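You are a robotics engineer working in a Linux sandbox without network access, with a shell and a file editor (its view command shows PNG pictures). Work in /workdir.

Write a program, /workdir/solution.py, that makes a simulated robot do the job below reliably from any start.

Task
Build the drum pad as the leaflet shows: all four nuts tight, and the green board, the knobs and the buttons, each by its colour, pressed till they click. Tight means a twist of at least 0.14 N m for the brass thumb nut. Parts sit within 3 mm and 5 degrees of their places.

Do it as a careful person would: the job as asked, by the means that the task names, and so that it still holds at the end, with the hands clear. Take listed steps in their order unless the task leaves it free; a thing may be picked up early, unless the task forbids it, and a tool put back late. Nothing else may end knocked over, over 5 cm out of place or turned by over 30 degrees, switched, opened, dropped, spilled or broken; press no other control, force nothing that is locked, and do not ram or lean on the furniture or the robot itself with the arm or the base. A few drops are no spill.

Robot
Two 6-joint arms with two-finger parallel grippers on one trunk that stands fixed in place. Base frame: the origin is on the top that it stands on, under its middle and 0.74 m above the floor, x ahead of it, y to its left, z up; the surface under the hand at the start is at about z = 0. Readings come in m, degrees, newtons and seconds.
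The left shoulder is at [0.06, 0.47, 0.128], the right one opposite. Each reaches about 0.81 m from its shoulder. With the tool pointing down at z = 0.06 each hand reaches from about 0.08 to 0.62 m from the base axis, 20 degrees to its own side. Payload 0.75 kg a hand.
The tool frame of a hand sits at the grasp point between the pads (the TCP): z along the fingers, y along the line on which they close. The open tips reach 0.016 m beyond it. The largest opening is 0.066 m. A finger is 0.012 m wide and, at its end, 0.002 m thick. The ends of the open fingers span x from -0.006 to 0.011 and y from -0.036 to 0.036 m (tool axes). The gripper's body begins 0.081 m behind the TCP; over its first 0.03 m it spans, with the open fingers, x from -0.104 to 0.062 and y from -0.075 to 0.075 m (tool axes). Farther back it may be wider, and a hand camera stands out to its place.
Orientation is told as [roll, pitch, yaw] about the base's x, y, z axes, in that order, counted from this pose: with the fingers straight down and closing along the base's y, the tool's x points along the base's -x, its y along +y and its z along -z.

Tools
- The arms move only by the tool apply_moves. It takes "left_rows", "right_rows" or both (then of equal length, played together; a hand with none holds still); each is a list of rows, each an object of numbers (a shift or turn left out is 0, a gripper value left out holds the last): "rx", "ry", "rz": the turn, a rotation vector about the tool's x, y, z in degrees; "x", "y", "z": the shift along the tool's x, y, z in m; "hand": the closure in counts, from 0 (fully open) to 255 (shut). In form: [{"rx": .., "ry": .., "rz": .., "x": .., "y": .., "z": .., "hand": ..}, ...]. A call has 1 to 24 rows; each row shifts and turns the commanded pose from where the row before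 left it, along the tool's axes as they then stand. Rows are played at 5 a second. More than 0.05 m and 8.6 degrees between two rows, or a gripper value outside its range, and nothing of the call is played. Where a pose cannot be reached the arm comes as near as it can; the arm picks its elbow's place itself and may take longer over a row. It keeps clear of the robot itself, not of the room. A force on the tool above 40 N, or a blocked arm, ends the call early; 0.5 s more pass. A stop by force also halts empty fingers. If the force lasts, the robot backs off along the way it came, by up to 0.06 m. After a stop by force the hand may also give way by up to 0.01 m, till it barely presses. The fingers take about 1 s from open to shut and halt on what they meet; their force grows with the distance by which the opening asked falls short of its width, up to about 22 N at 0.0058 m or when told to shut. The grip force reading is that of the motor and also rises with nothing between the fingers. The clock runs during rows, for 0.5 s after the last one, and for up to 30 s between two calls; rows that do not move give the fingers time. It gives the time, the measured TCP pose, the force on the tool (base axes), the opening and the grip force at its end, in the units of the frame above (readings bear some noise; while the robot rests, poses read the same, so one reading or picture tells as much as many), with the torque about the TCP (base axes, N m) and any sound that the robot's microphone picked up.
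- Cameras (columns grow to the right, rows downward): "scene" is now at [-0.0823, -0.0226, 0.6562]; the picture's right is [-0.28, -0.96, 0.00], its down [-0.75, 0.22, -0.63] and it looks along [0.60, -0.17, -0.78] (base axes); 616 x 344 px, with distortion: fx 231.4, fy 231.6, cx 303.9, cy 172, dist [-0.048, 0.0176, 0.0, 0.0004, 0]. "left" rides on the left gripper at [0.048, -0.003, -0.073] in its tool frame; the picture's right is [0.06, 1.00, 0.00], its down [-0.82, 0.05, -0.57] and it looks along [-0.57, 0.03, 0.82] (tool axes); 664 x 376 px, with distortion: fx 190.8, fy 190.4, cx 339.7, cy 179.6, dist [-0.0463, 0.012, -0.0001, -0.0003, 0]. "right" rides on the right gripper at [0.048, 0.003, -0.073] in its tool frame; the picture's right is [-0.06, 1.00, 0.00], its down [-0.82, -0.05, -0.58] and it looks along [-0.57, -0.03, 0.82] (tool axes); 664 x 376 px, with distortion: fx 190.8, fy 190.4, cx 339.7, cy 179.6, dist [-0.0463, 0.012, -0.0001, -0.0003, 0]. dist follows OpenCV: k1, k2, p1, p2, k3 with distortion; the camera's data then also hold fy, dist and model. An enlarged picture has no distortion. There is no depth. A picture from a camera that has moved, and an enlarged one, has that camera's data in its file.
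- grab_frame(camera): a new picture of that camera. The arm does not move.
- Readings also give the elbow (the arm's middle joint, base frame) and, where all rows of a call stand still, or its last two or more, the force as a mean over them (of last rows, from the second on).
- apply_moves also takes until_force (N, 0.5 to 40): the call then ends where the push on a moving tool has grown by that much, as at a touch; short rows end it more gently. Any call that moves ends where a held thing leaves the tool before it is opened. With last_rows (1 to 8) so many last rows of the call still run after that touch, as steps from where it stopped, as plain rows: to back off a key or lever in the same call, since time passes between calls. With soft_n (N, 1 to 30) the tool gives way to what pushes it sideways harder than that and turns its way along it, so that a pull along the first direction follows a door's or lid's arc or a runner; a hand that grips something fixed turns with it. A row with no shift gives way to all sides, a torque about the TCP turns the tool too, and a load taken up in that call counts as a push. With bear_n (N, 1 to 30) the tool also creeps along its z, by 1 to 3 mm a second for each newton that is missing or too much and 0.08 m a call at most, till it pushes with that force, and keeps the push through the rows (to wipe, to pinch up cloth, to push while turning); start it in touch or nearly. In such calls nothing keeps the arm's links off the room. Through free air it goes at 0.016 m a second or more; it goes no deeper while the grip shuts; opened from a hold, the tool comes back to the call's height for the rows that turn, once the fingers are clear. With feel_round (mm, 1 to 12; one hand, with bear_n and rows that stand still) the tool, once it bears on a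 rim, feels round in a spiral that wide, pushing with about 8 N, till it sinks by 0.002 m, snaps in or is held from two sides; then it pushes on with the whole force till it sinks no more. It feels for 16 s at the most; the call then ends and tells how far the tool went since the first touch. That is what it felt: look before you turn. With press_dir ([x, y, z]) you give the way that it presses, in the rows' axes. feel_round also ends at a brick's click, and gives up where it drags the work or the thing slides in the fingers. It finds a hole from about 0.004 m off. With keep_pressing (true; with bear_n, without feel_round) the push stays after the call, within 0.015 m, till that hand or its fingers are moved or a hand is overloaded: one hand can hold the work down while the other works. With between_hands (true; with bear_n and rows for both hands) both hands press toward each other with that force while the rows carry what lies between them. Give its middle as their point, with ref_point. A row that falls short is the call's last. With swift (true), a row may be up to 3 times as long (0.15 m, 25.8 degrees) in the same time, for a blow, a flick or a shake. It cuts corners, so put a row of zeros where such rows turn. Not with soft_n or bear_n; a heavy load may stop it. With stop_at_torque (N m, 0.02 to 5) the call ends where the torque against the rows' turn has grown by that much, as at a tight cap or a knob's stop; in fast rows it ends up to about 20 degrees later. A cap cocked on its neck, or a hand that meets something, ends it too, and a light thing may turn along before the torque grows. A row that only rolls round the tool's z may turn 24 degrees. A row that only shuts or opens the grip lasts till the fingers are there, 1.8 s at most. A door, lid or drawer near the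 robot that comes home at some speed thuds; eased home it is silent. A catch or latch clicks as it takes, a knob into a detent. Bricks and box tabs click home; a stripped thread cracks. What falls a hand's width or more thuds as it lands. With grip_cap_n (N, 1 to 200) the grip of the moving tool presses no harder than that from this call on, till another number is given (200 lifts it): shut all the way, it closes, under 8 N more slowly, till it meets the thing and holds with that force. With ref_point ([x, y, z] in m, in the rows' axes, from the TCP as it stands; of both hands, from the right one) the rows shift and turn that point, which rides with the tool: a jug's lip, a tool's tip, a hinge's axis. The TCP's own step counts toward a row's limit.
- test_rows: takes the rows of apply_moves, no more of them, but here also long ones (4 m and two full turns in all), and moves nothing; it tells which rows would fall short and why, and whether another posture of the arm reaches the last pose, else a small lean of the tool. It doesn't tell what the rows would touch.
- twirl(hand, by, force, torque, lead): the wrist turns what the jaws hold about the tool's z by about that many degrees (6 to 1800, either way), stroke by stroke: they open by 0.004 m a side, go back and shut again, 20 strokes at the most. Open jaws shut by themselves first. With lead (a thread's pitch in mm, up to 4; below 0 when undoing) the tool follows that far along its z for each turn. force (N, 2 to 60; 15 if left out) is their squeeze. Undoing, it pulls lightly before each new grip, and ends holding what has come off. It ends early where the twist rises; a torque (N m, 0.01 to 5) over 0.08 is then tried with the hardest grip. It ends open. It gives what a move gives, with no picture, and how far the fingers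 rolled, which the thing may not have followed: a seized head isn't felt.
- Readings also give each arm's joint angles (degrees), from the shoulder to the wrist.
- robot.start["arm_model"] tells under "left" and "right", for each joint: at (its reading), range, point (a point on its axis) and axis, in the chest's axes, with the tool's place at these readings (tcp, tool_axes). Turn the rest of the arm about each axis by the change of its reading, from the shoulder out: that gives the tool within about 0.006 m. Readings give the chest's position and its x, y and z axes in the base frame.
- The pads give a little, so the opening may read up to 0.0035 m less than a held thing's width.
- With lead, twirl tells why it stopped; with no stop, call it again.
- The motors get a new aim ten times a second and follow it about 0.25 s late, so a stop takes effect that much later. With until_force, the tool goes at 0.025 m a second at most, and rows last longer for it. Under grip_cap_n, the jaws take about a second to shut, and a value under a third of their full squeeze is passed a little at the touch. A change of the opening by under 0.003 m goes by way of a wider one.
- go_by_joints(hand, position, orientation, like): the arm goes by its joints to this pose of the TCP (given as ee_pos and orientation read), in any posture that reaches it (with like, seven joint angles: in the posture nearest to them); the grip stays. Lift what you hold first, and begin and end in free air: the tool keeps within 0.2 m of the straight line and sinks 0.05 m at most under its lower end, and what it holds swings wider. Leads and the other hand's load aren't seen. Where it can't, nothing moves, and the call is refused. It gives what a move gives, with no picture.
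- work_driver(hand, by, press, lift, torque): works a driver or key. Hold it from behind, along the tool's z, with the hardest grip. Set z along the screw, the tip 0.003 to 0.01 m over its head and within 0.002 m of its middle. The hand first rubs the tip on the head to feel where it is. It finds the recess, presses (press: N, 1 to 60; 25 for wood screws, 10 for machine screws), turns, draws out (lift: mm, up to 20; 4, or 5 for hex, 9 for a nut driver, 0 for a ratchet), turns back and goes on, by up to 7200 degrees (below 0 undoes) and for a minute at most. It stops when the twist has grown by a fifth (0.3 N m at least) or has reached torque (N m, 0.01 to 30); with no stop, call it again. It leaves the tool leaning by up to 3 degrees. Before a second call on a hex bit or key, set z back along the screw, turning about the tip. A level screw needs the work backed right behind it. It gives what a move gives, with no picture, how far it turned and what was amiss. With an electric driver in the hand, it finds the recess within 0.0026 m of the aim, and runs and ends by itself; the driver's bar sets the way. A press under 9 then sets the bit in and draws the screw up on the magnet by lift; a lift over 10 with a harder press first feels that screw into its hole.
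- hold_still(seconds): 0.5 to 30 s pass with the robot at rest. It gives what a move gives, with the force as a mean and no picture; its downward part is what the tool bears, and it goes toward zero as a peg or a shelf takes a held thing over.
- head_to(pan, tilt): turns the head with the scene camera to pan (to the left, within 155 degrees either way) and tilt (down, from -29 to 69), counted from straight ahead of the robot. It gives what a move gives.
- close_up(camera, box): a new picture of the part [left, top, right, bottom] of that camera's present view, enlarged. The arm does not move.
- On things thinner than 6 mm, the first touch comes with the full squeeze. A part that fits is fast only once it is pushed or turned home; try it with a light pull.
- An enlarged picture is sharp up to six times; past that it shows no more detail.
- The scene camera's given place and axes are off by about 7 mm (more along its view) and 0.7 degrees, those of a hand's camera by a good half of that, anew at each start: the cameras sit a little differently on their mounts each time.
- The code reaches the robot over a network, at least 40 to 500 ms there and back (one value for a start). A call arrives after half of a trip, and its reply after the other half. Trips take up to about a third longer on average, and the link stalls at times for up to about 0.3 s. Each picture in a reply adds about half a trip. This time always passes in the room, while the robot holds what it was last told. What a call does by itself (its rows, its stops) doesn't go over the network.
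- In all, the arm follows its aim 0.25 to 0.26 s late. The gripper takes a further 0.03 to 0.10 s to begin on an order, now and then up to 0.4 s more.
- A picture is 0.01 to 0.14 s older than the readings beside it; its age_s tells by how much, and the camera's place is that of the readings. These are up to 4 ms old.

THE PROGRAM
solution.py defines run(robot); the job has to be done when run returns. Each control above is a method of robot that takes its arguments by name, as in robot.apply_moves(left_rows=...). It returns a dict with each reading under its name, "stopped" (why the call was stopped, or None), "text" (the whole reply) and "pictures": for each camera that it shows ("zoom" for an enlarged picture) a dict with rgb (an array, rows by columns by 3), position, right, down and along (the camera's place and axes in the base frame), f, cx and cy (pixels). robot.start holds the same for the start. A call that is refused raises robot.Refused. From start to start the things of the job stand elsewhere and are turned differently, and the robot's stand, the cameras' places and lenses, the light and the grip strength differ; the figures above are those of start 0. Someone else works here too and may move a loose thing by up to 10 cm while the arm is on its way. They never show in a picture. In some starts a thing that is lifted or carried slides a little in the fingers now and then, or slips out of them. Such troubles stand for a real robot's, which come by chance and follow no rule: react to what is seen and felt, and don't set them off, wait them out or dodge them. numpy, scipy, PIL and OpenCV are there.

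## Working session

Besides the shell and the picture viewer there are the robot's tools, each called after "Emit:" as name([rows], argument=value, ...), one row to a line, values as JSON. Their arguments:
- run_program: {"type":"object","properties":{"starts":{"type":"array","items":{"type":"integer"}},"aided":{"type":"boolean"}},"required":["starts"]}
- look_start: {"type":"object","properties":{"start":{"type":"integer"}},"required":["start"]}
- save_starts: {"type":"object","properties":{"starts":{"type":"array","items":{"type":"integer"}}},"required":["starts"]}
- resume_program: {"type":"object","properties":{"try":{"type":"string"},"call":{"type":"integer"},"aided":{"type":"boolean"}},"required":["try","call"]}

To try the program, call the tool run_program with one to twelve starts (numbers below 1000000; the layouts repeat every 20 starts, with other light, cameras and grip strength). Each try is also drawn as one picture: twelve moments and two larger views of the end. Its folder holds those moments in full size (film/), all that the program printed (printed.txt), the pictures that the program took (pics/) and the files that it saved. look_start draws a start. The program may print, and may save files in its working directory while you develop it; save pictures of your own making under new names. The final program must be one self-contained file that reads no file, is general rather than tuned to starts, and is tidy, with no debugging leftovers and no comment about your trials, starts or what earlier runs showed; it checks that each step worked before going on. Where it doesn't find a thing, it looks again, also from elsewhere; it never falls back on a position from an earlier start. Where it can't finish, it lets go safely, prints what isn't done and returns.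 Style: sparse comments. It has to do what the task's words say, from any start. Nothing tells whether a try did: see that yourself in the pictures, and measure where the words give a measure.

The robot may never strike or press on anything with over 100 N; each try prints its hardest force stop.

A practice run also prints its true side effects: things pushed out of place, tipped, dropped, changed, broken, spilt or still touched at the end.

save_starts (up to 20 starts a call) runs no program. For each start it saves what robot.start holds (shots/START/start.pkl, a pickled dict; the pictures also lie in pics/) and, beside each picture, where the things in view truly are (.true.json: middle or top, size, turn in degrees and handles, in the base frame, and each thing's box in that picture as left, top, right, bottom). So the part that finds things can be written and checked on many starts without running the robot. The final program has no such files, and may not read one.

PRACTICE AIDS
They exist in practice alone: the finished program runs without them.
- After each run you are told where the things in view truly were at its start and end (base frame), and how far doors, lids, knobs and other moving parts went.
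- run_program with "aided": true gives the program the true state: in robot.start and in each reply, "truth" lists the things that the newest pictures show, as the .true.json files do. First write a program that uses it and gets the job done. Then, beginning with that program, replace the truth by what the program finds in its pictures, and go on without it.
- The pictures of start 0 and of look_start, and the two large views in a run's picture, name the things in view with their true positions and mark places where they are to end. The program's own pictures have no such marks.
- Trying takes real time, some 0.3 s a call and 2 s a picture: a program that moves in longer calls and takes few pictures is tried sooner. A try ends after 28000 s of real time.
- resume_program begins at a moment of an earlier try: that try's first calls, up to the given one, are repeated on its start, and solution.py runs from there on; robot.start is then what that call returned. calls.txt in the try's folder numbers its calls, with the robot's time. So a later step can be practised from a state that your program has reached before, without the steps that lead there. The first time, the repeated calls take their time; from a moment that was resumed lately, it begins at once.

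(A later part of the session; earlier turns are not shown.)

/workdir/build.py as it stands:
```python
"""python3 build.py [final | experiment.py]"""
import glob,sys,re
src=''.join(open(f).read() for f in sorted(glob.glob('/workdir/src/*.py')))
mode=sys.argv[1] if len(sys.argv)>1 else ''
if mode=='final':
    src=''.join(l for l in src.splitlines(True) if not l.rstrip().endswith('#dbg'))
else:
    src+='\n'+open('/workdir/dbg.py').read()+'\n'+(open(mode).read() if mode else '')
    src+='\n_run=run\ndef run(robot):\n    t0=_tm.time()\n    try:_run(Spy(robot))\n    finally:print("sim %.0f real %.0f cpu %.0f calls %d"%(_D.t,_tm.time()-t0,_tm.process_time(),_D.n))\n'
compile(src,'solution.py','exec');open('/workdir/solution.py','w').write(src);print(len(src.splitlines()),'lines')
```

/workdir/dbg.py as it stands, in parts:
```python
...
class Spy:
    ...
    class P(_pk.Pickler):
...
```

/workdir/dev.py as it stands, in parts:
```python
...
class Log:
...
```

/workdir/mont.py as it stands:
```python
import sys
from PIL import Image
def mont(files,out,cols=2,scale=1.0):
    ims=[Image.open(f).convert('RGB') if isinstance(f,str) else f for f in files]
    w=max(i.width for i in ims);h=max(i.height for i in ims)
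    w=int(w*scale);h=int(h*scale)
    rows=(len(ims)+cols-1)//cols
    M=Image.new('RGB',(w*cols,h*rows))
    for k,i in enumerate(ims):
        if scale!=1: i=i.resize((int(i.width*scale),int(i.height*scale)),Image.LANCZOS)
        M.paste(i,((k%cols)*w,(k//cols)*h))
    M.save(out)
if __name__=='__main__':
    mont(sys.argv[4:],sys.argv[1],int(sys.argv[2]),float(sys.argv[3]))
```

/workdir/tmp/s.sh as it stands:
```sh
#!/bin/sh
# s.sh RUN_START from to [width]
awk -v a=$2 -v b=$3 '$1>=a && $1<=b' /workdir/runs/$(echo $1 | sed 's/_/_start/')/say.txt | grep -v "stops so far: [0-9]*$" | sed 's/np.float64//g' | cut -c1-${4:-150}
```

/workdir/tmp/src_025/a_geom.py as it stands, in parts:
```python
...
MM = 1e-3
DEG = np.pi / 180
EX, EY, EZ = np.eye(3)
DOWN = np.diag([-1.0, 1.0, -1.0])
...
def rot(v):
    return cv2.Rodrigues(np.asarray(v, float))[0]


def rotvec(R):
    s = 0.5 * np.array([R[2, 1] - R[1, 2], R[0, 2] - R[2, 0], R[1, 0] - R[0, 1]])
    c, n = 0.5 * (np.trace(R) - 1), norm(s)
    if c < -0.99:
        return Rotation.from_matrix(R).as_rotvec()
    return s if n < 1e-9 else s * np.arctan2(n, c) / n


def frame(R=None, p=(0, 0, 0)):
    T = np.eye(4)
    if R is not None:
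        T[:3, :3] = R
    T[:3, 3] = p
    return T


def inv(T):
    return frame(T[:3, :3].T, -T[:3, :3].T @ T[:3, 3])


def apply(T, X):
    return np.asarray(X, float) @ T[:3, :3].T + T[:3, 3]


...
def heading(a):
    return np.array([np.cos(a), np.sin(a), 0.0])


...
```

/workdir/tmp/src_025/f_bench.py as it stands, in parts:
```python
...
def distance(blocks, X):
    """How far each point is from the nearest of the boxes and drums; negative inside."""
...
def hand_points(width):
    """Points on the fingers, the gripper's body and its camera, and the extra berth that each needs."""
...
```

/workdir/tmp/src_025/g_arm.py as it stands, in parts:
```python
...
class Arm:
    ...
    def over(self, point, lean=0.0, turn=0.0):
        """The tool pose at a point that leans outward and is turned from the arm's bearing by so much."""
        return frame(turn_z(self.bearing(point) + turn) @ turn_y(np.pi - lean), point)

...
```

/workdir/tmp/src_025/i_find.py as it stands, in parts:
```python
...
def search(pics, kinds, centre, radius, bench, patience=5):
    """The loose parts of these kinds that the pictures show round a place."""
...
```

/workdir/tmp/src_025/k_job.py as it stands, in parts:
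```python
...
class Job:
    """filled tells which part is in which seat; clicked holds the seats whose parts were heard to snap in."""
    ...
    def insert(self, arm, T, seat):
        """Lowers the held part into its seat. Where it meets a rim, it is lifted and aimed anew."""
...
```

```bash
cd /workdir; tmp/s.sh 025_137 503 520 230; echo ......; tmp/s.sh 025_138 623 675 230; echo ......; tmp/s.sh 025_133 86 108 200
```

```text
503 733 twists [18.9 23.6 29.8 18.8 12.5 16.6 28.7 24.0] -0.15
505 738 case 0.89 [-0.0 0.0 0.0 -0.0 -0.0 -0.0] 0.94 [-0.4 0.3 0.0 -0.0 -0.0 -0.1]
505 738 ===== back right nut 0
505 738 grip nut 2.02 ('right', 0, 15, (0.0), (0.0), 0.012) [87.1 31.9 93.5 -3.7 37.7 1.4]
507 743 look right 1.81 0.97 9.91 [-0.0 0.0 0.0 0.0 0.0 -0.0] False
508 743 note
508 743 examine nut 0.67 [-285.9 -19.8 6.4] 0.03 ERR[-0.9 1.2 -0.6] tilt 0/0 foot 0 False
508 743 grip nut 0.11 ('right', 0, 15, (0.0), (0.0), 0.012) [86.5 31.1 94.8 -2.0 35.8 -0.2]
509 746    > apply_moves right hand out of reach, approached as far as the arm can: row 6 (row 6: the arm would meet the robot's body; short by 0.007 m and 0.0 degrees)
509 746 STOPPED None right hand out of reach, approached as far as the arm can: row 6 (row 6: the arm would meet the robot's body; short by 0.007 m and 0.0 degrees)
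510 747    > apply_moves right hand out of reach, approached as far as the arm can: row 1 (row 1: the arm would meet the robot's body; short by 0.014 m and 0.0 degrees)
510 747 STOPPED None right hand out of reach, approached as far as the arm can: row 1 (row 1: the arm would meet the robot's body; short by 0.014 m and 0.0 degrees)
510 747   creep [1.7 -1.1 -10.6] miss [-0.9 0.2 6.2]
511 748    > apply_moves right hand out of reach, approached as far as the arm can: row 1 (row 1: the arm would meet the robot's body; short by 0.016 m and 0.0 degrees)
511 748 STOPPED None right hand out of reach, approached as far as the arm can: row 1 (row 1: the arm would meet the robot's body; short by 0.016 m and 0.0 degrees)
511 748   creep [0.9 -0.2 -6.2] miss [-0.9 -0.0 6.0]
512 749 closed 20.60 [-0.7 0.3 5.4 0.0 -0.1 -0.3]
514 751 hold 0.60 0.61 [-0.2 -0.1 0.1 0.2 -0.3 -0.1] [4.5 -0.1 17.2] 20.60 ERR[-0.1 0.7 -0.7] tilt 1/2 foot 32
514 751 way in 0.01 [46.3 41.7 63.1 -2.9 57.2 4.5]
518 757 look right 1.59 0.87 170.95 [0.1 0.5 0.0 0.1 -0.1 0.1] True
519 757 hold 0.58 0.58 [-2.2 0.1 2.0 -0.0 -0.2 0.0] [2.4 -0.0 19.0] 20.40 ERR[0.2 1.2 -0.3] tilt 0/1 foot 79
......
624 972 case 0.91 [-0.3 -0.2 0.0 -0.0 -0.0 -0.2] 0.97 [-0.8 -0.2 0.0 -0.0 -0.0 -0.3]
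624 972 ===== left yellow button 0
626 976 look right 1.83 0.58 109.51 [-0.0 0.2 0.3 0.1 0.2 0.2] True
627 976 note
627 976 examine yellow button 0.66 [-221.7 -222.2 14.0] 179.91 ERR[0.3 0.8 -0.0] tilt 179/180 foot 0 True
627 976 grip yellow button 23.48 ('right', 0, 145, (-0.0), (19.3), 0.012) [77.3 32.1 102.1 1.3 77.2 7.0]
629 981 look right 1.98 0.92 18.56 [-0.1 -1.1 0.7 -0.1 -0.0 -0.0] False
630 981 note
630 981 examine yellow button 0.72 [-222.9 -221.5 13.8] 179.86 ERR[-0.9 1.5 -0.2] tilt 179/180 foot 0 False
630 981 grip yellow button 23.26 ('right', 0, 145, (0.0), (19.3), 0.012) [82.4 32.2 101.9 -4.5 77.2 -0.5]
632 985 look right 2.02 0.92 18.96 [-0.0 -1.1 0.6 -0.1 -0.0 -0.0] False
633 985 note
633 985 examine yellow button 0.72 [-223.2 -221.5 14.1] 179.86 ERR[-1.2 1.5 0.1] tilt 179/180 foot 0 False
633 985 grip yellow button 22.48 ('right', 0, 145, (0.0), (19.3), 0.012) [82.1 32.2 101.9 -4.0 77.2 0.2]
635 991 closed 27.90 [-0.8 -0.4 0.5 -0.3 -0.1 -0.1]
637 993 hold 0.70 0.69 [0.1 -0.3 0.3 -0.5 0.1 -0.3] [2.1 -0.1 12.9] 27.90 ERR[-1.1 1.2 0.4] tilt 179/179 foot 39
637 993 way in inf False
637 993 way down 3.42 45.00 78.84 [-134.7 -300.4 34.2] [20.0 16.7 128.5 37.5 65.1 -146.2]
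639 998 look right 2.11 1.00 21.65 [-0.1 0.1 0.2 0.2 0.1 0.2] False
641 1002   creep [0.0 0.0 -3.5] miss [-0.5 -0.1 -0.1]
643 1006 grip yellow button 8.88 ('right', 0, 40, (0.0), (3.0), 0.012) [92.5 10.3 135.5 -47.9 57.1 -4.7]
644 1009    > apply_moves stops so far: 1 | stopped in row 9 (right hand): the arm was blocked (arm near the robot's body); the commanded pose is now the measured one
644 1009 STOPPED stopped in row 9 (right hand): the arm was blocked (arm near the robot's body); the commanded pose is now the measured one stops so far: 1 | stopped in row 9 (right hand): the arm was blocked (arm near the robot's
644 1009 TROUBLE the right arm met something
644 1009 ===== left yellow button 1
649 1018 case 0.90 [-0.0 -0.0 0.0 -0.0 -0.0 0.0] 0.97 [-0.8 -0.2 0.0 -0.0 -0.0 -0.3]
655 1018 note
657 1025 look right 1.71 0.64 177.00 [-0.0 1.1 1.6 -0.1 0.2 0.0] True
658 1025 note
658 1025 examine yellow button 0.62 [-132.1 -301.4 23.7] 77.95 ERR[-0.1 -0.4 0.7] tilt 77/78 foot 4 True
658 1025 grip yellow button 8.39 ('right', 0, 40, (0.0), (3.0), 0.012) [85.4 13.2 129.1 -38.1 60.7 -33.2]
660 1032 look right 1.93 0.99 50.38 [1.0 -1.0 0.6 -0.0 -0.2 -0.1] True
661 1032 note
661 1032 examine yellow button 0.60 [-132.5 -302.2 23.2] 77.94 ERR[-0.5 -1.2 0.2] tilt 77/78 foot 4 True
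661 1032 grip yellow button 7.39 ('right', 0, 40, (0.0), (3.0), 0.012) [85.5 13.5 128.7 -37.5 60.9 -32.8]
663 1037   creep [-0.4 -1.1 -2.0] miss [0.4 0.2 0.3]
664 1038 closed 27.80 [0.8 0.0 0.0 -0.3 -0.2 0.3]
666 1040 hold 0.51 0.59 [-1.0 0.3 0.1 -0.5 -5.3 0.4] [3.0 0.1 10.6] 27.80 ERR[-0.8 -1.0 0.7] tilt 72/78 foot 44
666 1040 way in 0.36 [65.5 38.7 76.2 -12.0 27.9 17.9]
668 1046 look right 1.59 0.89 209.30 [-0.3 -0.2 -0.2 0.1 0.2 -0.0] True
669 1046 hold 0.46 0.51 [0.7 0.1 -1.3 -0.5 3.3 0.4] [2.5 -0.1 10.6] 27.80 ERR[-0.7 -0.2 0.5] tilt 3/6 foot 70
671 1050   creep [-1.7 0.0 -2.7] miss [0.2 -0.6 0.3]
672 1051   creep [-0.2 0.6 -0.3] miss [0.5 0.6 1.1]
673 1052   creep [-0.5 -0.6 -1.1] miss [-0.8 -0.1 -0.5]
674 1054   creep [0.8 0.1 0.5] miss [-1.8 0.9 -0.5]
675 1054 aimed [-1.8 0.9 17.0 0.4 -0.1 -0.1] ERR[0.2 0.3 0.5] tilt 0/2 foot 58
......
87 113 seated 0.64 0.60 [0.1 1.1 -0.1 0.8 -0.6 0.3] ERR[-0.3 0.7 -0.5] tilt 0/0 foot 21
87 113 ===== placed loudspeaker
87 113 ===== battery 0
87 113 grip battery 1.57 ('right', 0, 5, (4.71238898038469), (0.3), 0.012) [20.2 40.1 76.9 4.5 56.8 -10.6]
89 118 look right 2.04 0.64 3.56 [0.4 0.0 0.2 0.0 -0.0 -0.0] False
90 118 note
90 118 examine battery 0.68 [161.2 -330.4 10.2] 91.69 ERR[-0.8 5.6 -6.8] tilt 91/0 foot 9 False
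90 118 grip battery inf None None
90 118 TROUBLE the battery can't be reached
90 118 ===== battery 1
94 124 case 0.88 [0.0 -0.0 0.0 0.0 -0.0 -0.0] 0.95 [-0.5 -0.2 0.0 0.0 -0.0 -0.1]
100 124 note
100 124 grip battery 2.28 ('right', 0, 5, (4.71238898038469), (0.3), 0.012) [20.2 40.0 77.2 4.7 56.8 -10.6]
102 132 look right 2.03 0.00 0.00 [0.0 0.0 0.0 0.0 0.0 0.0] False
103 132 note
103 132 examine battery 0.75 [161.7 -336.3 18.8] 0.52 ERR[-0.3 -0.3 1.8] tilt 0/0 foot 9 False
103 132 grip battery 0.32 ('right', 0, 5, (4.71238898038469), (0.3), 0.012) [21.1 39.1 76.8 4.3 59.2 -9.7]
105 136   creep [-0.6 -0.5 -1.5] miss [0.2 0.3 0.4]
106 138 closed 24.80 [-0.4 -0.3 -1.4 -0.3 0.3 0.1]
108 139 hold 0.76 0.76 [-0.4 -0.2 0.7 0.3 -0.4 0.1] [2.0 -0.1 11.3] 24.80 ERR[-0.0 -0.2 1.0] tilt 0/0 foot 46
108 139 way in 0.10 [60.9 50.8 53.7 6.1 71.0 -31.1]
```

```bash
cd /workdir; tmp/s.sh 025_123 109 165 190; cat tmp/w.py; cd tmp; python3 w.py 3 0.8 025_123:57,58,69,52,53,107
```

```text
109 148 case 0.82 [0.0 0.0 0.0 0.0 -0.0 0.0] 0.96 [-0.5 -0.1 0.0 0.0 -0.0 -0.0]
115 148 note board 0.67 [ 54. -33.  49.] 5,
115 148 grip board 5.32 ('right', 1, 20, (0.0), (0.6), 0.012) [55.2 48.1 61.6 -21.1 51.1 58.4]
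117 157 look right 1.56 0.72 120.67 [0.0 -0.0 -0.1 0.0 -0.1 0.1] True
118 157 note
118 157 examine board 0.39 [53.6 -32.7 49.2] 5.44 ERR[16.6 -2.7 -18.8] tilt 5/11 foot 34 True
120 162 case 0.82 [-0.0 0.0 0.0 0.0 -0.0 -0.0] 0.96 [-0.5 -0.1 0.0 0.0 -0.0 -0.0]
126 162 note
128 170 look right 1.61 0.82 139.49 [-1.0 -0.4 1.2 -0.2 -0.1 -0.1] True
128 170 note
130 172 look right 1.56 0.87 349.16 [0.2 0.1 -0.2 -0.1 0.0 -0.1] True
130 172 note board 0.70 [ 37. -30.  69.] 11,
130 172 grip board 1.39 ('right', 0, 15, (1.5707963267948966), (0.2), 0.012) [50.9 53.4 44.5 -0.3 72.6 -38.2]
132 175 look right 1.60 0.88 255.33 [0.0 0.3 0.4 0.0 0.0 0.1] True
133 175 note
133 175 examine board 0.72 [36.7 -29.4 69.7] 11.69 ERR[-0.3 0.6 1.7] tilt 11/11 foot 34 True
133 175 grip board 0.42 ('right', 0, 15, (1.5707963267948966), (0.2), 0.012) [51.1 53.9 43.7 -1.0 73.4 -37.8]
135 180   creep [1.5 0.7 -1.0] miss [-0.4 0.2 -0.5]
136 181 closed 18.80 [0.1 0.1 -0.1 -0.8 0.4 -0.1]
138 183 hold 0.79 0.79 [0.1 -0.3 0.8 0.4 -0.3 -0.0] [3.2 -0.2 12.7] 18.80 ERR[-1.1 0.8 1.1] tilt 11/11 foot 74
138 183 way in 0.19 [49.4 57.4 41.3 10.2 69.0 -41.9]
140 185 look right 1.57 0.87 123.43 [-0.2 0.0 -0.1 -0.1 0.0 0.1] True
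141 185 hold 0.77 0.77 [-0.0 0.0 0.0 0.2 -0.0 -0.1] [3.2 -0.2 12.7] 18.80 ERR[-1.3 -0.2 0.9] tilt 0/1 foot 49
143 188   creep [1.0 0.2 -1.7] miss [-1.1 -0.3 -0.6]
144 190   creep [1.1 0.3 0.6] miss [0.8 1.1 0.8]
145 191   creep [-0.8 -1.1 -0.8] miss [-0.1 0.4 -0.3]
146 191 aimed [-0.1 0.4 11.2 -1.0 0.7 0.2] ERR[-1.3 0.5 1.1] tilt 1/1 foot 36
147 192   creep [0.1 -0.4 -4.2] miss [-0.8 -0.4 -2.7]
147 192   at [-0.8 -0.4 4.3] 7.00 [6.3 7.2 1.2]
148 194    > apply_moves heard: snap
148 194   creep [0.8 0.4 -1.3] miss [-0.2 0.3 -2.1]
148 194   at [-0.2 0.3 0.9] 3.00 [5.8 6.3 -1.2]
151 196 seated 0.81 0.82 [-0.4 0.1 1.2 -0.1 -0.2 -0.1] ERR[-0.9 -0.1 1.1] tilt 0/0 foot 27
151 196 ===== placed green board
151 196 ===== loudspeaker 0
151 196 grip speaker 1.14 ('right', 0, 10, (0.0), (0.1), 0.012) [24.5 19.1 108.8 -0.3 40.6 1.4]
153 200 look right 1.70 0.95 40.50 [-0.2 -0.5 -0.3 0.0 0.1 0.0] True
154 200 note
154 200 examine speaker 0.72 [14.7 -318.2 17.6] 0.20 ERR[-0.3 -0.2 0.6] tilt 0/0 foot 9 True
154 200 grip speaker 0.20 ('right', 0, 10, (0.0), (0.1), 0.012) [24.1 19.0 109.3 0.6 39.4 0.6]
156 205   creep [0.6 0.2 -1.9] miss [-0.3 -0.3 0.0]
157 206 closed 20.80 [-0.3 0.1 -0.3 -0.1 -0.0 0.0]
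159 208 hold 0.70 0.72 [-0.3 -0.1 0.6 -0.1 -0.3 0.0] [2.5 -0.1 12.4] 20.80 ERR[-0.9 -0.7 0.1] tilt 0/0 foot 49
159 208 way in 0.10 [61.3 58.3 40.7 -3.4 69.7 22.6]
161 213 look right 1.57 0.80 118.51 [0.8 -0.1 -0.3 0.1 0.1 0.1] True
162 213 hold 0.59 0.61 [0.3 0.0 -0.2 -0.1 -0.0 0.0] [3.0 -0.1 11.6] 20.80 ERR[-1.4 0.1 1.0] tilt 0/0 foot 38
164 216   creep [0.3 1.7 -0.9] miss [0.4 -0.2 -0.0]
165 217   creep [-0.4 0.2 0.0] miss [0.1 0.8 0.7]
"""python3 tmp/w.py cols scale RUN:n,n RUN:n  -> pictures with fitted parts"""
import sys;sys.path.insert(0,'/workdir')
from dev import *
ims=[]
for a in sys.argv[3:]:
    run,ns=a.split(':');L=Log(run.replace('_','_start'));P={v['pic']:v for n,v in L.of('part')}
    for n in map(int,ns.split(',')):
        p=L.pic(n);p.rgb=(255*(p.rgb/255.)**.75).astype(np.uint8);v=P.get(n)
        im=draw(p,[k for k in KINDS if k.name==v['kind']][0].shape,inv(p.cam)@v['pose'],1) if v else Image.fromarray(p.rgb)
        ims.append(label(im,'%s %d'%(run,n)))
mont(ims,'/workdir/tmp/a.png',int(sys.argv[1]),float(sys.argv[2]))
```

View /workdir/tmp/a.png

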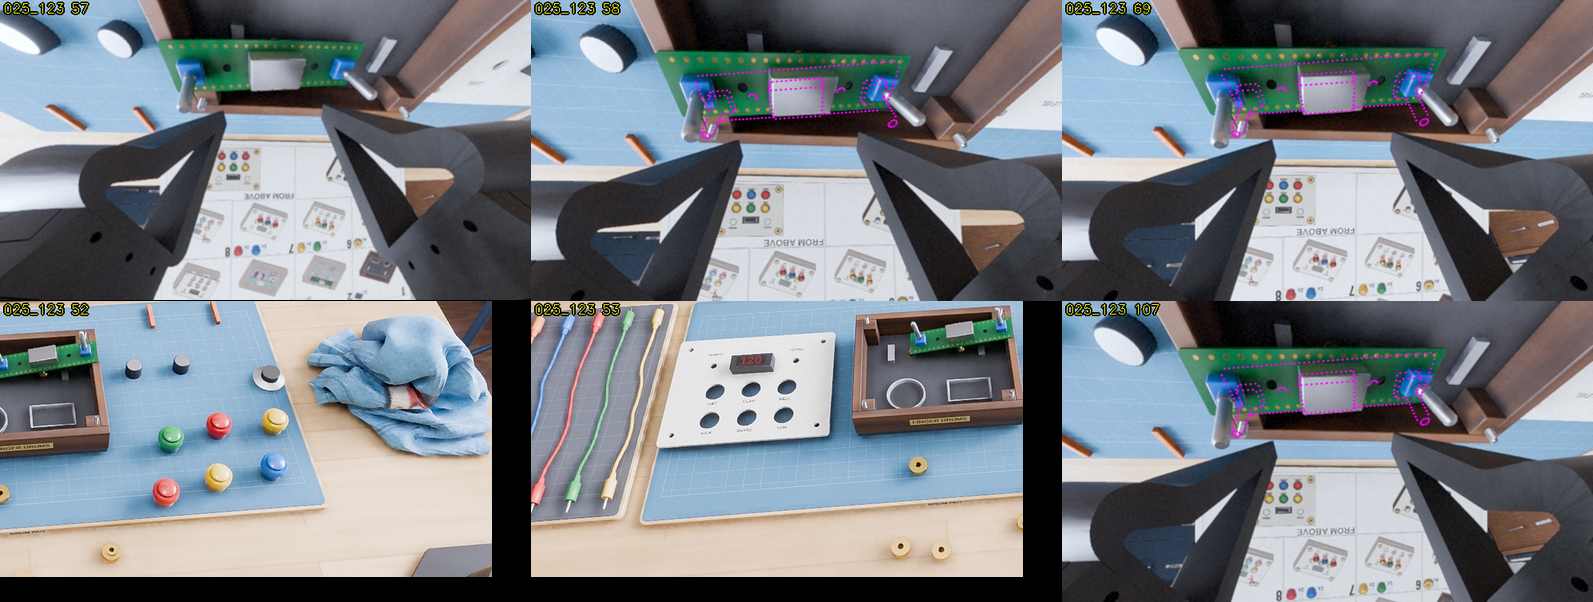

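```bash
cd /workdir; grep -l "left the tool" runs/*/say.txt; ls -d runs/0{14,15,16,17,18,19,20,21,24,25}_* | wc -l; for d in runs/02[0145]*; do echo -n "$d: "; grep " hold " $d/say.txt | sed 's/[][]/ /g' | awk '{d=sqrt($6*$6+$7*$7+$8*$8); r=sqrt($9*$9+$10*$10+$11*$11); if (d>2.2) printf "%s(%.1f,%.0f) ", $1,d,r}'; echo; done; python3 - <<'E'
import sys;sys.path.insert(0,'/workdir')
from dev import *
for run,ns in (('025_start138',[642,643,644,645,646]),('025_start137',[506,509,510,511])):
    L=Log(run)
    for n in ns:
        c=L.calls[n]
        if 'right_ee_pos' in c[2]:
            r=c[2];print(n,c[0],len(c[1].get('right_rows',[])),r['right_joint angles'],r['right_ee_pos'],r['right_orientation'],r['right_force'],r['right_elbow'])
E
```

```text
runs/012_start14/say.txt
runs/025_start123/say.txt
59
runs/020_start55: 49(3.1,1) 
runs/020_start60: 
runs/020_start61: 
runs/020_start62: 120(3.2,1) 124(2.3,5) 
runs/020_start63: 
runs/020_start65: 
runs/020_start67: 
runs/020_start69: 
runs/021_start55: 508(3.5,0) 
runs/021_start80: 
runs/021_start81: 63(2.3,1) 
runs/021_start82: 
runs/021_start83: 581(4.3,8) 
runs/021_start84: 
runs/021_start86: 955(3.6,0) 958(3.4,1) 
runs/021_start87: 77(2.7,0) 88(2.3,8) 739(2.5,0) 858(4.3,0) 
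runs/021_start88: 
runs/021_start90: 
runs/021_start91: 
runs/021_start94: 70(2.5,0) 156(2.4,2) 
runs/024_start100: 
runs/024_start102: 106(2.4,0) 232(2.2,1) 
runs/024_start103: 
runs/024_start104: 
runs/024_start105: 
runs/024_start111: 
runs/024_start112: 
runs/024_start113: 
runs/024_start117: 
runs/024_start119: 
runs/025_start121: 116(5.1,1) 802(2.3,0) 
runs/025_start123: 224(6.0,1) 
runs/025_start125: 
runs/025_start129: 103(3.4,1) 795(2.5,1) 
runs/025_start130: 
runs/025_start132: 
runs/025_start133: 79(2.8,0) 
runs/025_start135: 756(2.2,0) 
runs/025_start136: 
runs/025_start137: 519(3.0,0) 
runs/025_start138: 201(2.3,1) 
runs/025_start139: 153(2.4,4) 787(2.6,0) 
642 apply_moves 1 [20.1, 6.2, 0.0, 139.2, 37.4, 65.4, -145.6] [0.2007, -0.301, 0.0227] [2.5, -41.2, 139.1] [-4.6, -1.6, 1.4] [0.146, -0.439, 0.42]
643 apply_moves 6 [20.1, -2.1, 0.0, 136.9, 35.8, 73.7, -138.5] [0.2017, -0.2987, 0.0687] [2.4, -41.4, 138.4] [-1.0, 0.3, -3.1] [0.1059, -0.4528, 0.4299]
644 apply_moves 20 [44.2, -11.5, 0.0, 139.9, 11.0, 77.5, -97.3] [0.1403, -0.3399, 0.0705] [25.3, -11.9, 133.9] [-3.4, -1.2, -0.3] [0.0589, -0.471, 0.4342]
645 apply_moves 1 [44.2, -11.3, 0.0, 139.9, 11.2, 77.7, -97.4] [0.1397, -0.3398, 0.0708] [25.7, -12.0, 133.8] [-3.4, -2.1, -1.1] [0.0598, -0.47, 0.434]
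646 go_by_joints 0 [44.2, -11.3, 0.0, 139.8, 11.2, 77.7, -97.4] [0.1397, -0.3396, 0.0709] [25.6, -12.0, 133.8] [-0.9, -0.4, 0.1] [0.0598, -0.47, 0.434]
506 apply_moves 20 [87.2, 16.3, 0.0, 101.4, -3.4, 45.7, 1.3] [0.0907, -0.0063, 0.0691] [-2.8, -16.7, 88.4] [0.2, -5.7, 0.2] [0.067, -0.3289, 0.3989]
509 apply_moves 8 [86.8, 19.0, 0.0, 105.0, -2.2, 37.9, 0.3] [0.0904, -0.0061, 0.035] [-1.8, -18.1, 88.2] [-0.9, 2.0, 2.6] [0.0688, -0.3157, 0.3921]
510 apply_moves 6 [86.7, 19.3, 0.0, 105.4, -2.2, 37.2, 0.3] [0.0912, -0.007, 0.0306] [-1.8, -18.1, 88.2] [-0.9, 0.6, 2.5] [0.069, -0.3149, 0.391]
511 apply_moves 5 [86.7, 19.4, 0.0, 105.4, -2.2, 37.1, 0.3] [0.0912, -0.0072, 0.0304] [-1.8, -18.1, 88.2] [-0.3, 1.3, 2.4] [0.069, -0.3149, 0.391]
```

```bash
cd /workdir; cat > exp/e6.py <<'E'
import re
def run(robot):
    job=Job(robot)
    for arm in job.arms:
        s=1 if arm.side=='left' else -1
        T0=arm.link.first_pose
        def test(*Ts,hand=None):
            rows=[];A=T0
            for T in Ts:
                st=inv(A)@T;A=T
                rows.append(dict(zip(("x","y","z","rx","ry","rz"),np.r_[st[:3,3],rotvec(st[:3,:3])/DEG].round(6).tolist())))
            if hand is not None: rows[0]['hand']=hand
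            return robot.test_rows(**{arm.side+'_rows':rows})['text'].replace('\n',' | ')
        cases=[(0,z,0,0,0) for z in (0.005,0.02,0.035,0.05,0.08,0.15)]+[(phi,0.02,0,0,0) for phi in (-45,45,90)]
        if s<0:
            cases+=[(0,0.02,0,0,t) for t in (-135,-90,-45,45,90,135)]+[(0,0.02,l,d,t) for l in (15,30,45) for d in (0,90) for t in (0,90)]+[(45,0.02,l,0,t) for l in (15,30,45) for t in (0,90,160)]
        for phi,z,lean,d,turn in cases:
            u=heading(s*phi*DEG);P=arm.over(u*0.1,0,turn*DEG)
            R=rot(np.cross(EZ,heading(s*(phi+d)*DEG))*lean*DEG)@P[:3,:3]
            t=test(frame(R,u*0.22+EZ*z),frame(R,EZ*z))
            print(arm.side,phi,z,lean,d,turn,t[:260] if phi==0 and z==0.005 else re.findall(r"row \d: ([^;]*); short by ([\d.]+) m and ([\d.]+)",t) or t[:200])
        if s<0:
          for z,lean,turn in [(z,l,t) for z in (0.02,0.07) for l in (-30,-15,0,15) for t in (0,90,160)]:
            u=heading(45*DEG);c=arm.link.shoulder*[1,1,0]
            R=arm.over(c+u*0.2,lean*DEG,turn*DEG)[:3,:3]
            t=test(frame(R,c+u*0.35+EZ*z),frame(R,c+u*.02+EZ*z))
            print('own',z,lean,turn,re.findall(r"row \d: ([^;]*); short by ([\d.]+) m and ([\d.]+)",t) or t[:200])
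E
python3 build.py exp/e6.py
```

```text
2243 lines
```

Emit:
run_program(starts=[137], aided=true)

```text
start 137: the program ran to its end; ended at 10 s after 69 calls; force stops 0; side effects: none; picture: runs/026_start137/film.png
truly, at the start (base frame, m): block battery middle [0.374, -0.282, 0.017], turned 179.0 degrees; small loudspeaker middle [0.545, -0.348, 0.014], turned 43.0 degrees; top plate middle [0.39, 0.232, 0.029], turned -90.0 degrees; encoder board middle [0.525, -0.23, 0.038], turned -90.0 degrees; brass thumb nut middle [0.229, 0.103, 0.016], turned 41.0 degrees; brass thumb nut middle [0.143, 0.086, 0.007], turned -161.0 degrees; brass thumb nut middle [0.191, -0.041, 0.007], turned 166.0 degrees; brass thumb nut middle [0.105, -0.021, 0.007], turned 146.0 degrees; yellow arcade button middle [0.189, -0.207, 0.014], turned 79.0 degrees; green arcade button middle [0.326, -0.187, 0.023], turned -15.0 degrees; yellow arcade button middle [0.334, -0.356, 0.014], turned -180.0 degrees; red arcade button middle [0.329, -0.233, 0.023], turned -90.0 degrees; blue arcade button middle [0.108, -0.278, 0.014], turned -5.0 degrees; red arcade button middle [0.166, -0.151, 0.014], turned -164.0 degrees; encoder knob middle [0.388, -0.136, 0.018], turned -99.0 degrees; encoder knob middle [0.393, -0.245, 0.018], turned -90.0 degrees
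truly, at the end (base frame, m): block battery middle [0.374, -0.282, 0.017], turned 179.0 degrees; small loudspeaker middle [0.545, -0.348, 0.014], turned 43.0 degrees; top plate middle [0.39, 0.232, 0.029], turned -90.0 degrees; encoder board middle [0.525, -0.23, 0.038], turned -90.0 degrees; brass thumb nut middle [0.229, 0.103, 0.016], turned 41.0 degrees; brass thumb nut middle [0.143, 0.086, 0.007], turned -161.0 degrees; brass thumb nut middle [0.191, -0.041, 0.007], turned 166.0 degrees; brass thumb nut middle [0.105, -0.021, 0.007], turned 146.0 degrees; yellow arcade button middle [0.189, -0.207, 0.014], turned 79.0 degrees; green arcade button middle [0.326, -0.187, 0.023], turned -15.0 degrees; yellow arcade button middle [0.334, -0.356, 0.014], turned -180.0 degrees; red arcade button middle [0.329, -0.233, 0.023], turned -90.0 degrees; blue arcade button middle [0.108, -0.278, 0.014], turned -5.0 degrees; red arcade button middle [0.166, -0.151, 0.014], turned -164.0 degrees; encoder knob middle [0.388, -0.136, 0.018], turned -99.0 degrees; encoder knob middle [0.393, -0.245, 0.018], turned -90.0 degrees
.0')]
right 45 0.02 15 0 90 [("the arm would meet the robot's body", '0.081', '0.0')]
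right 45 0.02 15 0 160 [('joint 6 at its end (1 is at the shoulder)', '0.133', '1.0')]
right 45 0.02 30 0 0 [("the arm would meet the robot's body", '0.078', '0.0')]
right 45 0.02 30 0 90 [("the arm would meet the robot's body", '0.076', '0.0')]
right 45 0.02 30 0 160 [("the arm would meet the robot's body", '0.092', '0.0')]
right 45 0.02 45 0 0 [("the arm would meet the robot's body", '0.081', '0.0')]
right 45 0.02 45 0 90 [('joint 6 at its end (1 is at the shoulder)', '0.005', '2.0')]
right 45 0.02 45 0 160 [("the arm would meet the robot's body", '0.09', '0.0')]
own 0.02 -30 0 [("the arm would meet the robot's body", '0.097', '0.0')]
own 0.02 -30 90 [("the arm would meet the robot's body", '0.155', '0.0')]
own 0.02 -30 160 [('joint 6 at its end (1 is at the shoulder)', '0.059', '24.0')]
own 0.02 -15 0 [("the arm would meet the robot's body", '0.102', '0.0')]
own 0.02 -15 90 [("the arm would meet the robot's body", '0.155', '0.0')]
own 0.02 -15 160 [('joint 6 at its end (1 is at the shoulder)', '0.052', '22.0')]
own 0.02 0 0 [("the arm would meet the robot's body", '0.115', '0.0')]
own 0.02 0 90 [("the arm would meet the robot's body", '0.155', '0.0')]
own 0.02 0 160 [('joint 6 at its end (1 is at the shoulder)', '0.05', '21.0')]
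own 0.02 15 0 [("the arm would meet the robot's body", '0.173', '0.0')]
own 0.02 15 90 [("the arm would meet the robot's body", '0.155', '0.0')]
own 0.02 15 160 [('joint 6 at its end (1 is at the shoulder)', '0.046', '19.0')]
own 0.07 -30 0 [("the arm would meet the robot's body", '0.106', '0.0')]
own 0.07 -30 90 [("the arm would meet the robot's body", '0.142', '0.0')]
own 0.07 -30 160 [('joint 6 at its end (1 is at the shoulder)', '0.051', '24.0')]
own 0.07 -15 0 [("the arm would meet the robot's body", '0.103', '0.0')]
own 0.07 -15 90 [("the arm would meet the robot's body", '0.142', '0.0')]
own 0.07 -15 160 [('joint 6 at its end (1 is at the shoulder)', '0.047', '22.0')]
own 0.07 0 0 [("the arm would meet the robot's body", '0.103', '0.0')]
own 0.07 0 90 [("the arm would meet the robot's body", '0.142', '0.0')]
own 0.07 0 160 [('joint 6 at its end (1 is at the shoulder)', '0.045', '21.0')]
own 0.07 15 0 [("the arm would meet the robot's body", '0.107', '0.0')]
own 0.07 15 90 [("the arm would meet the robot's body", '0.144', '0.0')]
own 0.07 15 160 [('joint 6 at its end (1 is at the shoulder)', '0.042', '20.0')]
sim 0 real 22 cpu 0 calls 69
```

```bash
cd /workdir; grep -v own runs/026_start137/printed.txt | sed "s/the arm would meet the robot's body/body/" | cut -c1-260
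```

```text
left 0 0.005 0 0 0 left hand would fall short: row 2 (row 2: body; short by 0.108 m and 0.0 degrees; no clear posture reaches the last pose from here)
left 0 0.02 0 0 0 [("body", '0.103', '0.0')]
left 0 0.035 0 0 0 [("body", '0.097', '0.0')]
left 0 0.05 0 0 0 [("body", '0.088', '0.0')]
left 0 0.08 0 0 0 [("body", '0.075', '0.0')]
left 0 0.15 0 0 0 [("body", '0.051', '0.0')]
left -45 0.02 0 0 0 [('joint 2 at its end (1 is at the shoulder)', '0.044', '6.0')]
left 45 0.02 0 0 0 [("body", '0.099', '0.0')]
left 90 0.02 0 0 0 [("body", '0.134', '0.0')]
right 0 0.005 0 0 0 right hand would fall short: row 2 (row 2: body; short by 0.108 m and 0.0 degrees; no clear posture reaches the last pose from here)
right 0 0.02 0 0 0 [("body", '0.103', '0.0')]
right 0 0.035 0 0 0 [("body", '0.096', '0.0')]
right 0 0.05 0 0 0 [("body", '0.088', '0.0')]
right 0 0.08 0 0 0 [("body", '0.076', '0.0')]
right 0 0.15 0 0 0 [("body", '0.051', '0.0')]
right -45 0.02 0 0 0 [('joint 2 at its end (1 is at the shoulder)', '0.044', '6.0')]
right 45 0.02 0 0 0 [("body", '0.096', '0.0')]
right 90 0.02 0 0 0 [("body", '0.134', '0.0')]
right 0 0.02 0 0 -135 [("body", '0.096', '0.0')]
right 0 0.02 0 0 -90 [("body", '0.078', '0.0')]
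right 0 0.02 0 0 -45 [("body", '0.087', '0.0')]
right 0 0.02 0 0 45 [("body", '0.099', '0.0')]
right 0 0.02 0 0 90 [("body", '0.121', '0.0')]
right 0 0.02 0 0 135 [('joint 6 at its end (1 is at the shoulder)', '0.111', '30.0')]
right 0 0.02 15 0 0 [("body", '0.093', '0.0')]
right 0 0.02 15 0 90 [("body", '0.08', '0.0')]
right 0 0.02 15 90 0 [("body", '0.103', '0.0')]
right 0 0.02 15 90 90 [("body", '0.117', '0.0')]
right 0 0.02 30 0 0 [("body", '0.087', '0.0')]
right 0 0.02 30 0 90 [("body", '0.048', '0.0')]
right 0 0.02 30 90 0 [("body", '0.101', '0.0')]
right 0 0.02 30 90 90 [("body", '0.052', '0.0')]
right 0 0.02 45 0 0 [("body", '0.086', '0.0')]
right 0 0.02 45 0 90 [("body", '0.048', '0.0')]
right 0 0.02 45 90 0 [("body", '0.099', '0.0')]
right 0 0.02 45 90 90 [('joint 6 at its end (1 is at the shoulder)', '0.04', '13.0')]
right 45 0.02 15 0 0 [("body", '0.085', '0.0')]
right 45 0.02 15 0 90 [("body", '0.081', '0.0')]
right 45 0.02 15 0 160 [('joint 6 at its end (1 is at the shoulder)', '0.133', '1.0')]
right 45 0.02 30 0 0 [("body", '0.078', '0.0')]
right 45 0.02 30 0 90 [("body", '0.076', '0.0')]
right 45 0.02 30 0 160 [("body", '0.092', '0.0')]
right 45 0.02 45 0 0 [("body", '0.081', '0.0')]
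right 45 0.02 45 0 90 [('joint 6 at its end (1 is at the shoulder)', '0.005', '2.0')]
right 45 0.02 45 0 160 [("body", '0.09', '0.0')]
sim 0 real 22 cpu 0 calls 69
```

```bash
cd /workdir; cat > tmp/b1.py <<'E'
import sys,re;sys.path.insert(0,'/workdir')
from dev import *
L=Log('026_start137')
class R:start=L.start;Refused=KeyError
J=Job(R);A={a.side:a for a in J.arms}
P,B=hand_points(0.066)
for l in open('/workdir/runs/026_start137/printed.txt'):
    m=re.search(r"body\", '([\d.]+)'",l)
    if not m: continue
    w=l.split();r=float(m[1])
    if w[0]=='own':
        arm=A['right'];z,lean,turn=map(float,w[1:4]);u=heading(45*DEG);c=arm.link.shoulder*[1,1,0]
        T=frame(arm.over(c+u*0.2,lean*DEG,turn*DEG)[:3,:3],c+u*(.02+r)+EZ*z)
    else:
        arm=A[w[0]];s=1 if w[0]=='left' else -1;phi,z,lean,d,turn=map(float,w[1:6])
        u=heading(s*phi*DEG);Q=arm.over(u*0.1,0,turn*DEG)
        T=frame(rot(np.cross(EZ,heading(s*(phi+d)*DEG))*lean*DEG)@Q[:3,:3],u*r+EZ*z)
    D=np.array([distance([b],apply(T,P))-B for b in J.bench.stand.blocks]);i,j=np.unravel_index(D.argmin(),D.shape)
    print(w[:6 if w[0]!='own' else 4],r,'dist %.0f'%(D.min()/MM),i,P[j]/MM)
T=frame(Rotation.from_euler('xyz',[-1.8,-18.1,88.2],degrees=True).as_matrix()@DOWN,[0.0912,-0.0072,0.0304]);P,B=hand_points(.034)
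print((distance(J.bench.stand.blocks,apply(T,P))-B).min())
T=frame(Rotation.from_euler('xyz',[25.3,-11.9,133.9],degrees=True).as_matrix()@DOWN,[0.1403,-0.3399,0.0705]);P,B=hand_points(.059)
print((distance(J.bench.stand.blocks,apply(T,P))-B).min())
E
python3 tmp/b1.py
```

```text
['left', '0', '0.02', '0', '0', '0'] 0.103 dist 1 1 [ 13.7 -43.4  -5. ]
['left', '0', '0.035', '0', '0', '0'] 0.097 dist 1 1 [ 10.7 -37.4  10. ]
['left', '0', '0.05', '0', '0', '0'] 0.088 dist 2 0 [ -4.4 -75.  -81. ]
['left', '0', '0.08', '0', '0', '0'] 0.075 dist -5 0 [ -4.4 -75.  -81. ]
['left', '0', '0.15', '0', '0', '0'] 0.051 dist -14 0 [ -4.4 -75.  -81. ]
['left', '45', '0.02', '0', '0', '0'] 0.099 dist -21 0 [-70.8 -75.  -81. ]
['left', '90', '0.02', '0', '0', '0'] 0.134 dist -6 0 [-104.    0.  -81.]
['right', '0', '0.02', '0', '0', '0'] 0.103 dist 1 1 [13.7 43.4 -5. ]
['right', '0', '0.035', '0', '0', '0'] 0.096 dist 0 1 [10.7 37.4 10. ]
['right', '0', '0.05', '0', '0', '0'] 0.088 dist 2 0 [ -4.4  75.  -81. ]
['right', '0', '0.08', '0', '0', '0'] 0.076 dist -4 0 [ -4.4  75.  -81. ]
['right', '0', '0.15', '0', '0', '0'] 0.051 dist -14 0 [ -4.4  75.  -81. ]
['right', '45', '0.02', '0', '0', '0'] 0.096 dist -23 0 [-70.8  75.  -81. ]
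['right', '90', '0.02', '0', '0', '0'] 0.134 dist -6 0 [-104.    0.  -81.]
['right', '0', '0.02', '0', '0', '-135'] 0.096 dist -20 0 [ 62. -75. -81.]
['right', '0', '0.02', '0', '0', '-90'] 0.078 dist -4 0 [ 64. -22. -62.]
['right', '0', '0.02', '0', '0', '-45'] 0.087 dist -17 0 [ 62.  75. -81.]
['right', '0', '0.02', '0', '0', '45'] 0.099 dist -21 0 [-70.8  75.  -81. ]
['right', '0', '0.02', '0', '0', '90'] 0.121 dist -0 0 [-104.    0.  -81.]
['right', '0', '0.02', '15', '0', '0'] 0.093 dist -4 1 [10.7 37.4 10. ]
['right', '0', '0.02', '15', '0', '90'] 0.08 dist -12 0 [-104.    0.  -81.]
['right', '0', '0.02', '15', '90', '0'] 0.103 dist 1 1 [ 3.7 43.4 -5. ]
['right', '0', '0.02', '15', '90', '90'] 0.117 dist -3 0 [-104.    0.  -81.]
['right', '0', '0.02', '30', '0', '0'] 0.087 dist -2 1 [-2. 33. 16.]
['right', '0', '0.02', '30', '0', '90'] 0.048 dist -11 0 [-104.    0.  -81.]
['right', '0', '0.02', '30', '90', '0'] 0.101 dist -1 1 [ 3.7 43.4 -5. ]
['right', '0', '0.02', '30', '90', '90'] 0.052 dist -31 0 [-70.8 -37.5 -81. ]
['right', '0', '0.02', '45', '0', '0'] 0.086 dist 7 1 [-2. 33. 16.]
['right', '0', '0.02', '45', '0', '90'] 0.048 dist -11 1 [-2. 33. 16.]
['right', '0', '0.02', '45', '90', '0'] 0.099 dist -4 1 [ 15.7  47.4 -15. ]
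['right', '45', '0.02', '15', '0', '0'] 0.085 dist -9 0 [-70.8  75.  -81. ]
['right', '45', '0.02', '15', '0', '90'] 0.081 dist -35 0 [-104.  -75.  -81.]
['right', '45', '0.02', '30', '0', '0'] 0.078 dist -5 1 [-2. 35. 16.]
['right', '45', '0.02', '30', '0', '90'] 0.076 dist -10 0 [-104.  -75.  -81.]
['right', '45', '0.02', '30', '0', '160'] 0.092 dist -2 1 [  3.7 -35.   16. ]
['right', '45', '0.02', '45', '0', '0'] 0.081 dist 2 1 [-2. 33. 16.]
['right', '45', '0.02', '45', '0', '160'] 0.09 dist 5 1 [ -2. -33.  16.]
['own', '0.02', '-30', '0'] 0.097 dist 2 4 [ 9.5 33.  16. ]
['own', '0.02', '-30', '90'] 0.155 dist 27 4 [-12.85  47.4  -15.  ]
['own', '0.02', '-15', '0'] 0.102 dist 7 5 [ 64. -22. -62.]
['own', '0.02', '-15', '90'] 0.155 dist 26 5 [ 28.8  75.  -81. ]
['own', '0.02', '0', '0'] 0.115 dist -1 5 [ 62.   0. -81.]
['own', '0.02', '0', '90'] 0.155 dist 26 5 [ -4.4  75.  -81. ]
['own', '0.02', '15', '0'] 0.173 dist 24 5 [  62.    0. -135.]
['own', '0.02', '15', '90'] 0.155 dist 27 5 [-37.6  75.  -81. ]
['own', '0.07', '-30', '0'] 0.106 dist 33 5 [ 64.  22. -62.]
['own', '0.07', '-30', '90'] 0.142 dist 15 5 [ 28.8  75.  -81. ]
['own', '0.07', '-15', '0'] 0.103 dist 8 5 [ 64. -22. -62.]
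['own', '0.07', '-15', '90'] 0.142 dist 14 5 [ 28.8  75.  -81. ]
['own', '0.07', '0', '0'] 0.103 dist -9 5 [ 64. -22. -62.]
['own', '0.07', '0', '90'] 0.142 dist 13 5 [ -4.4  75.  -81. ]
['own', '0.07', '15', '0'] 0.107 dist -26 5 [ 62.   0. -81.]
['own', '0.07', '15', '90'] 0.144 dist 17 5 [ -4.4  75.  -81. ]
-0.001147753711492068
0.0446364633637945
```

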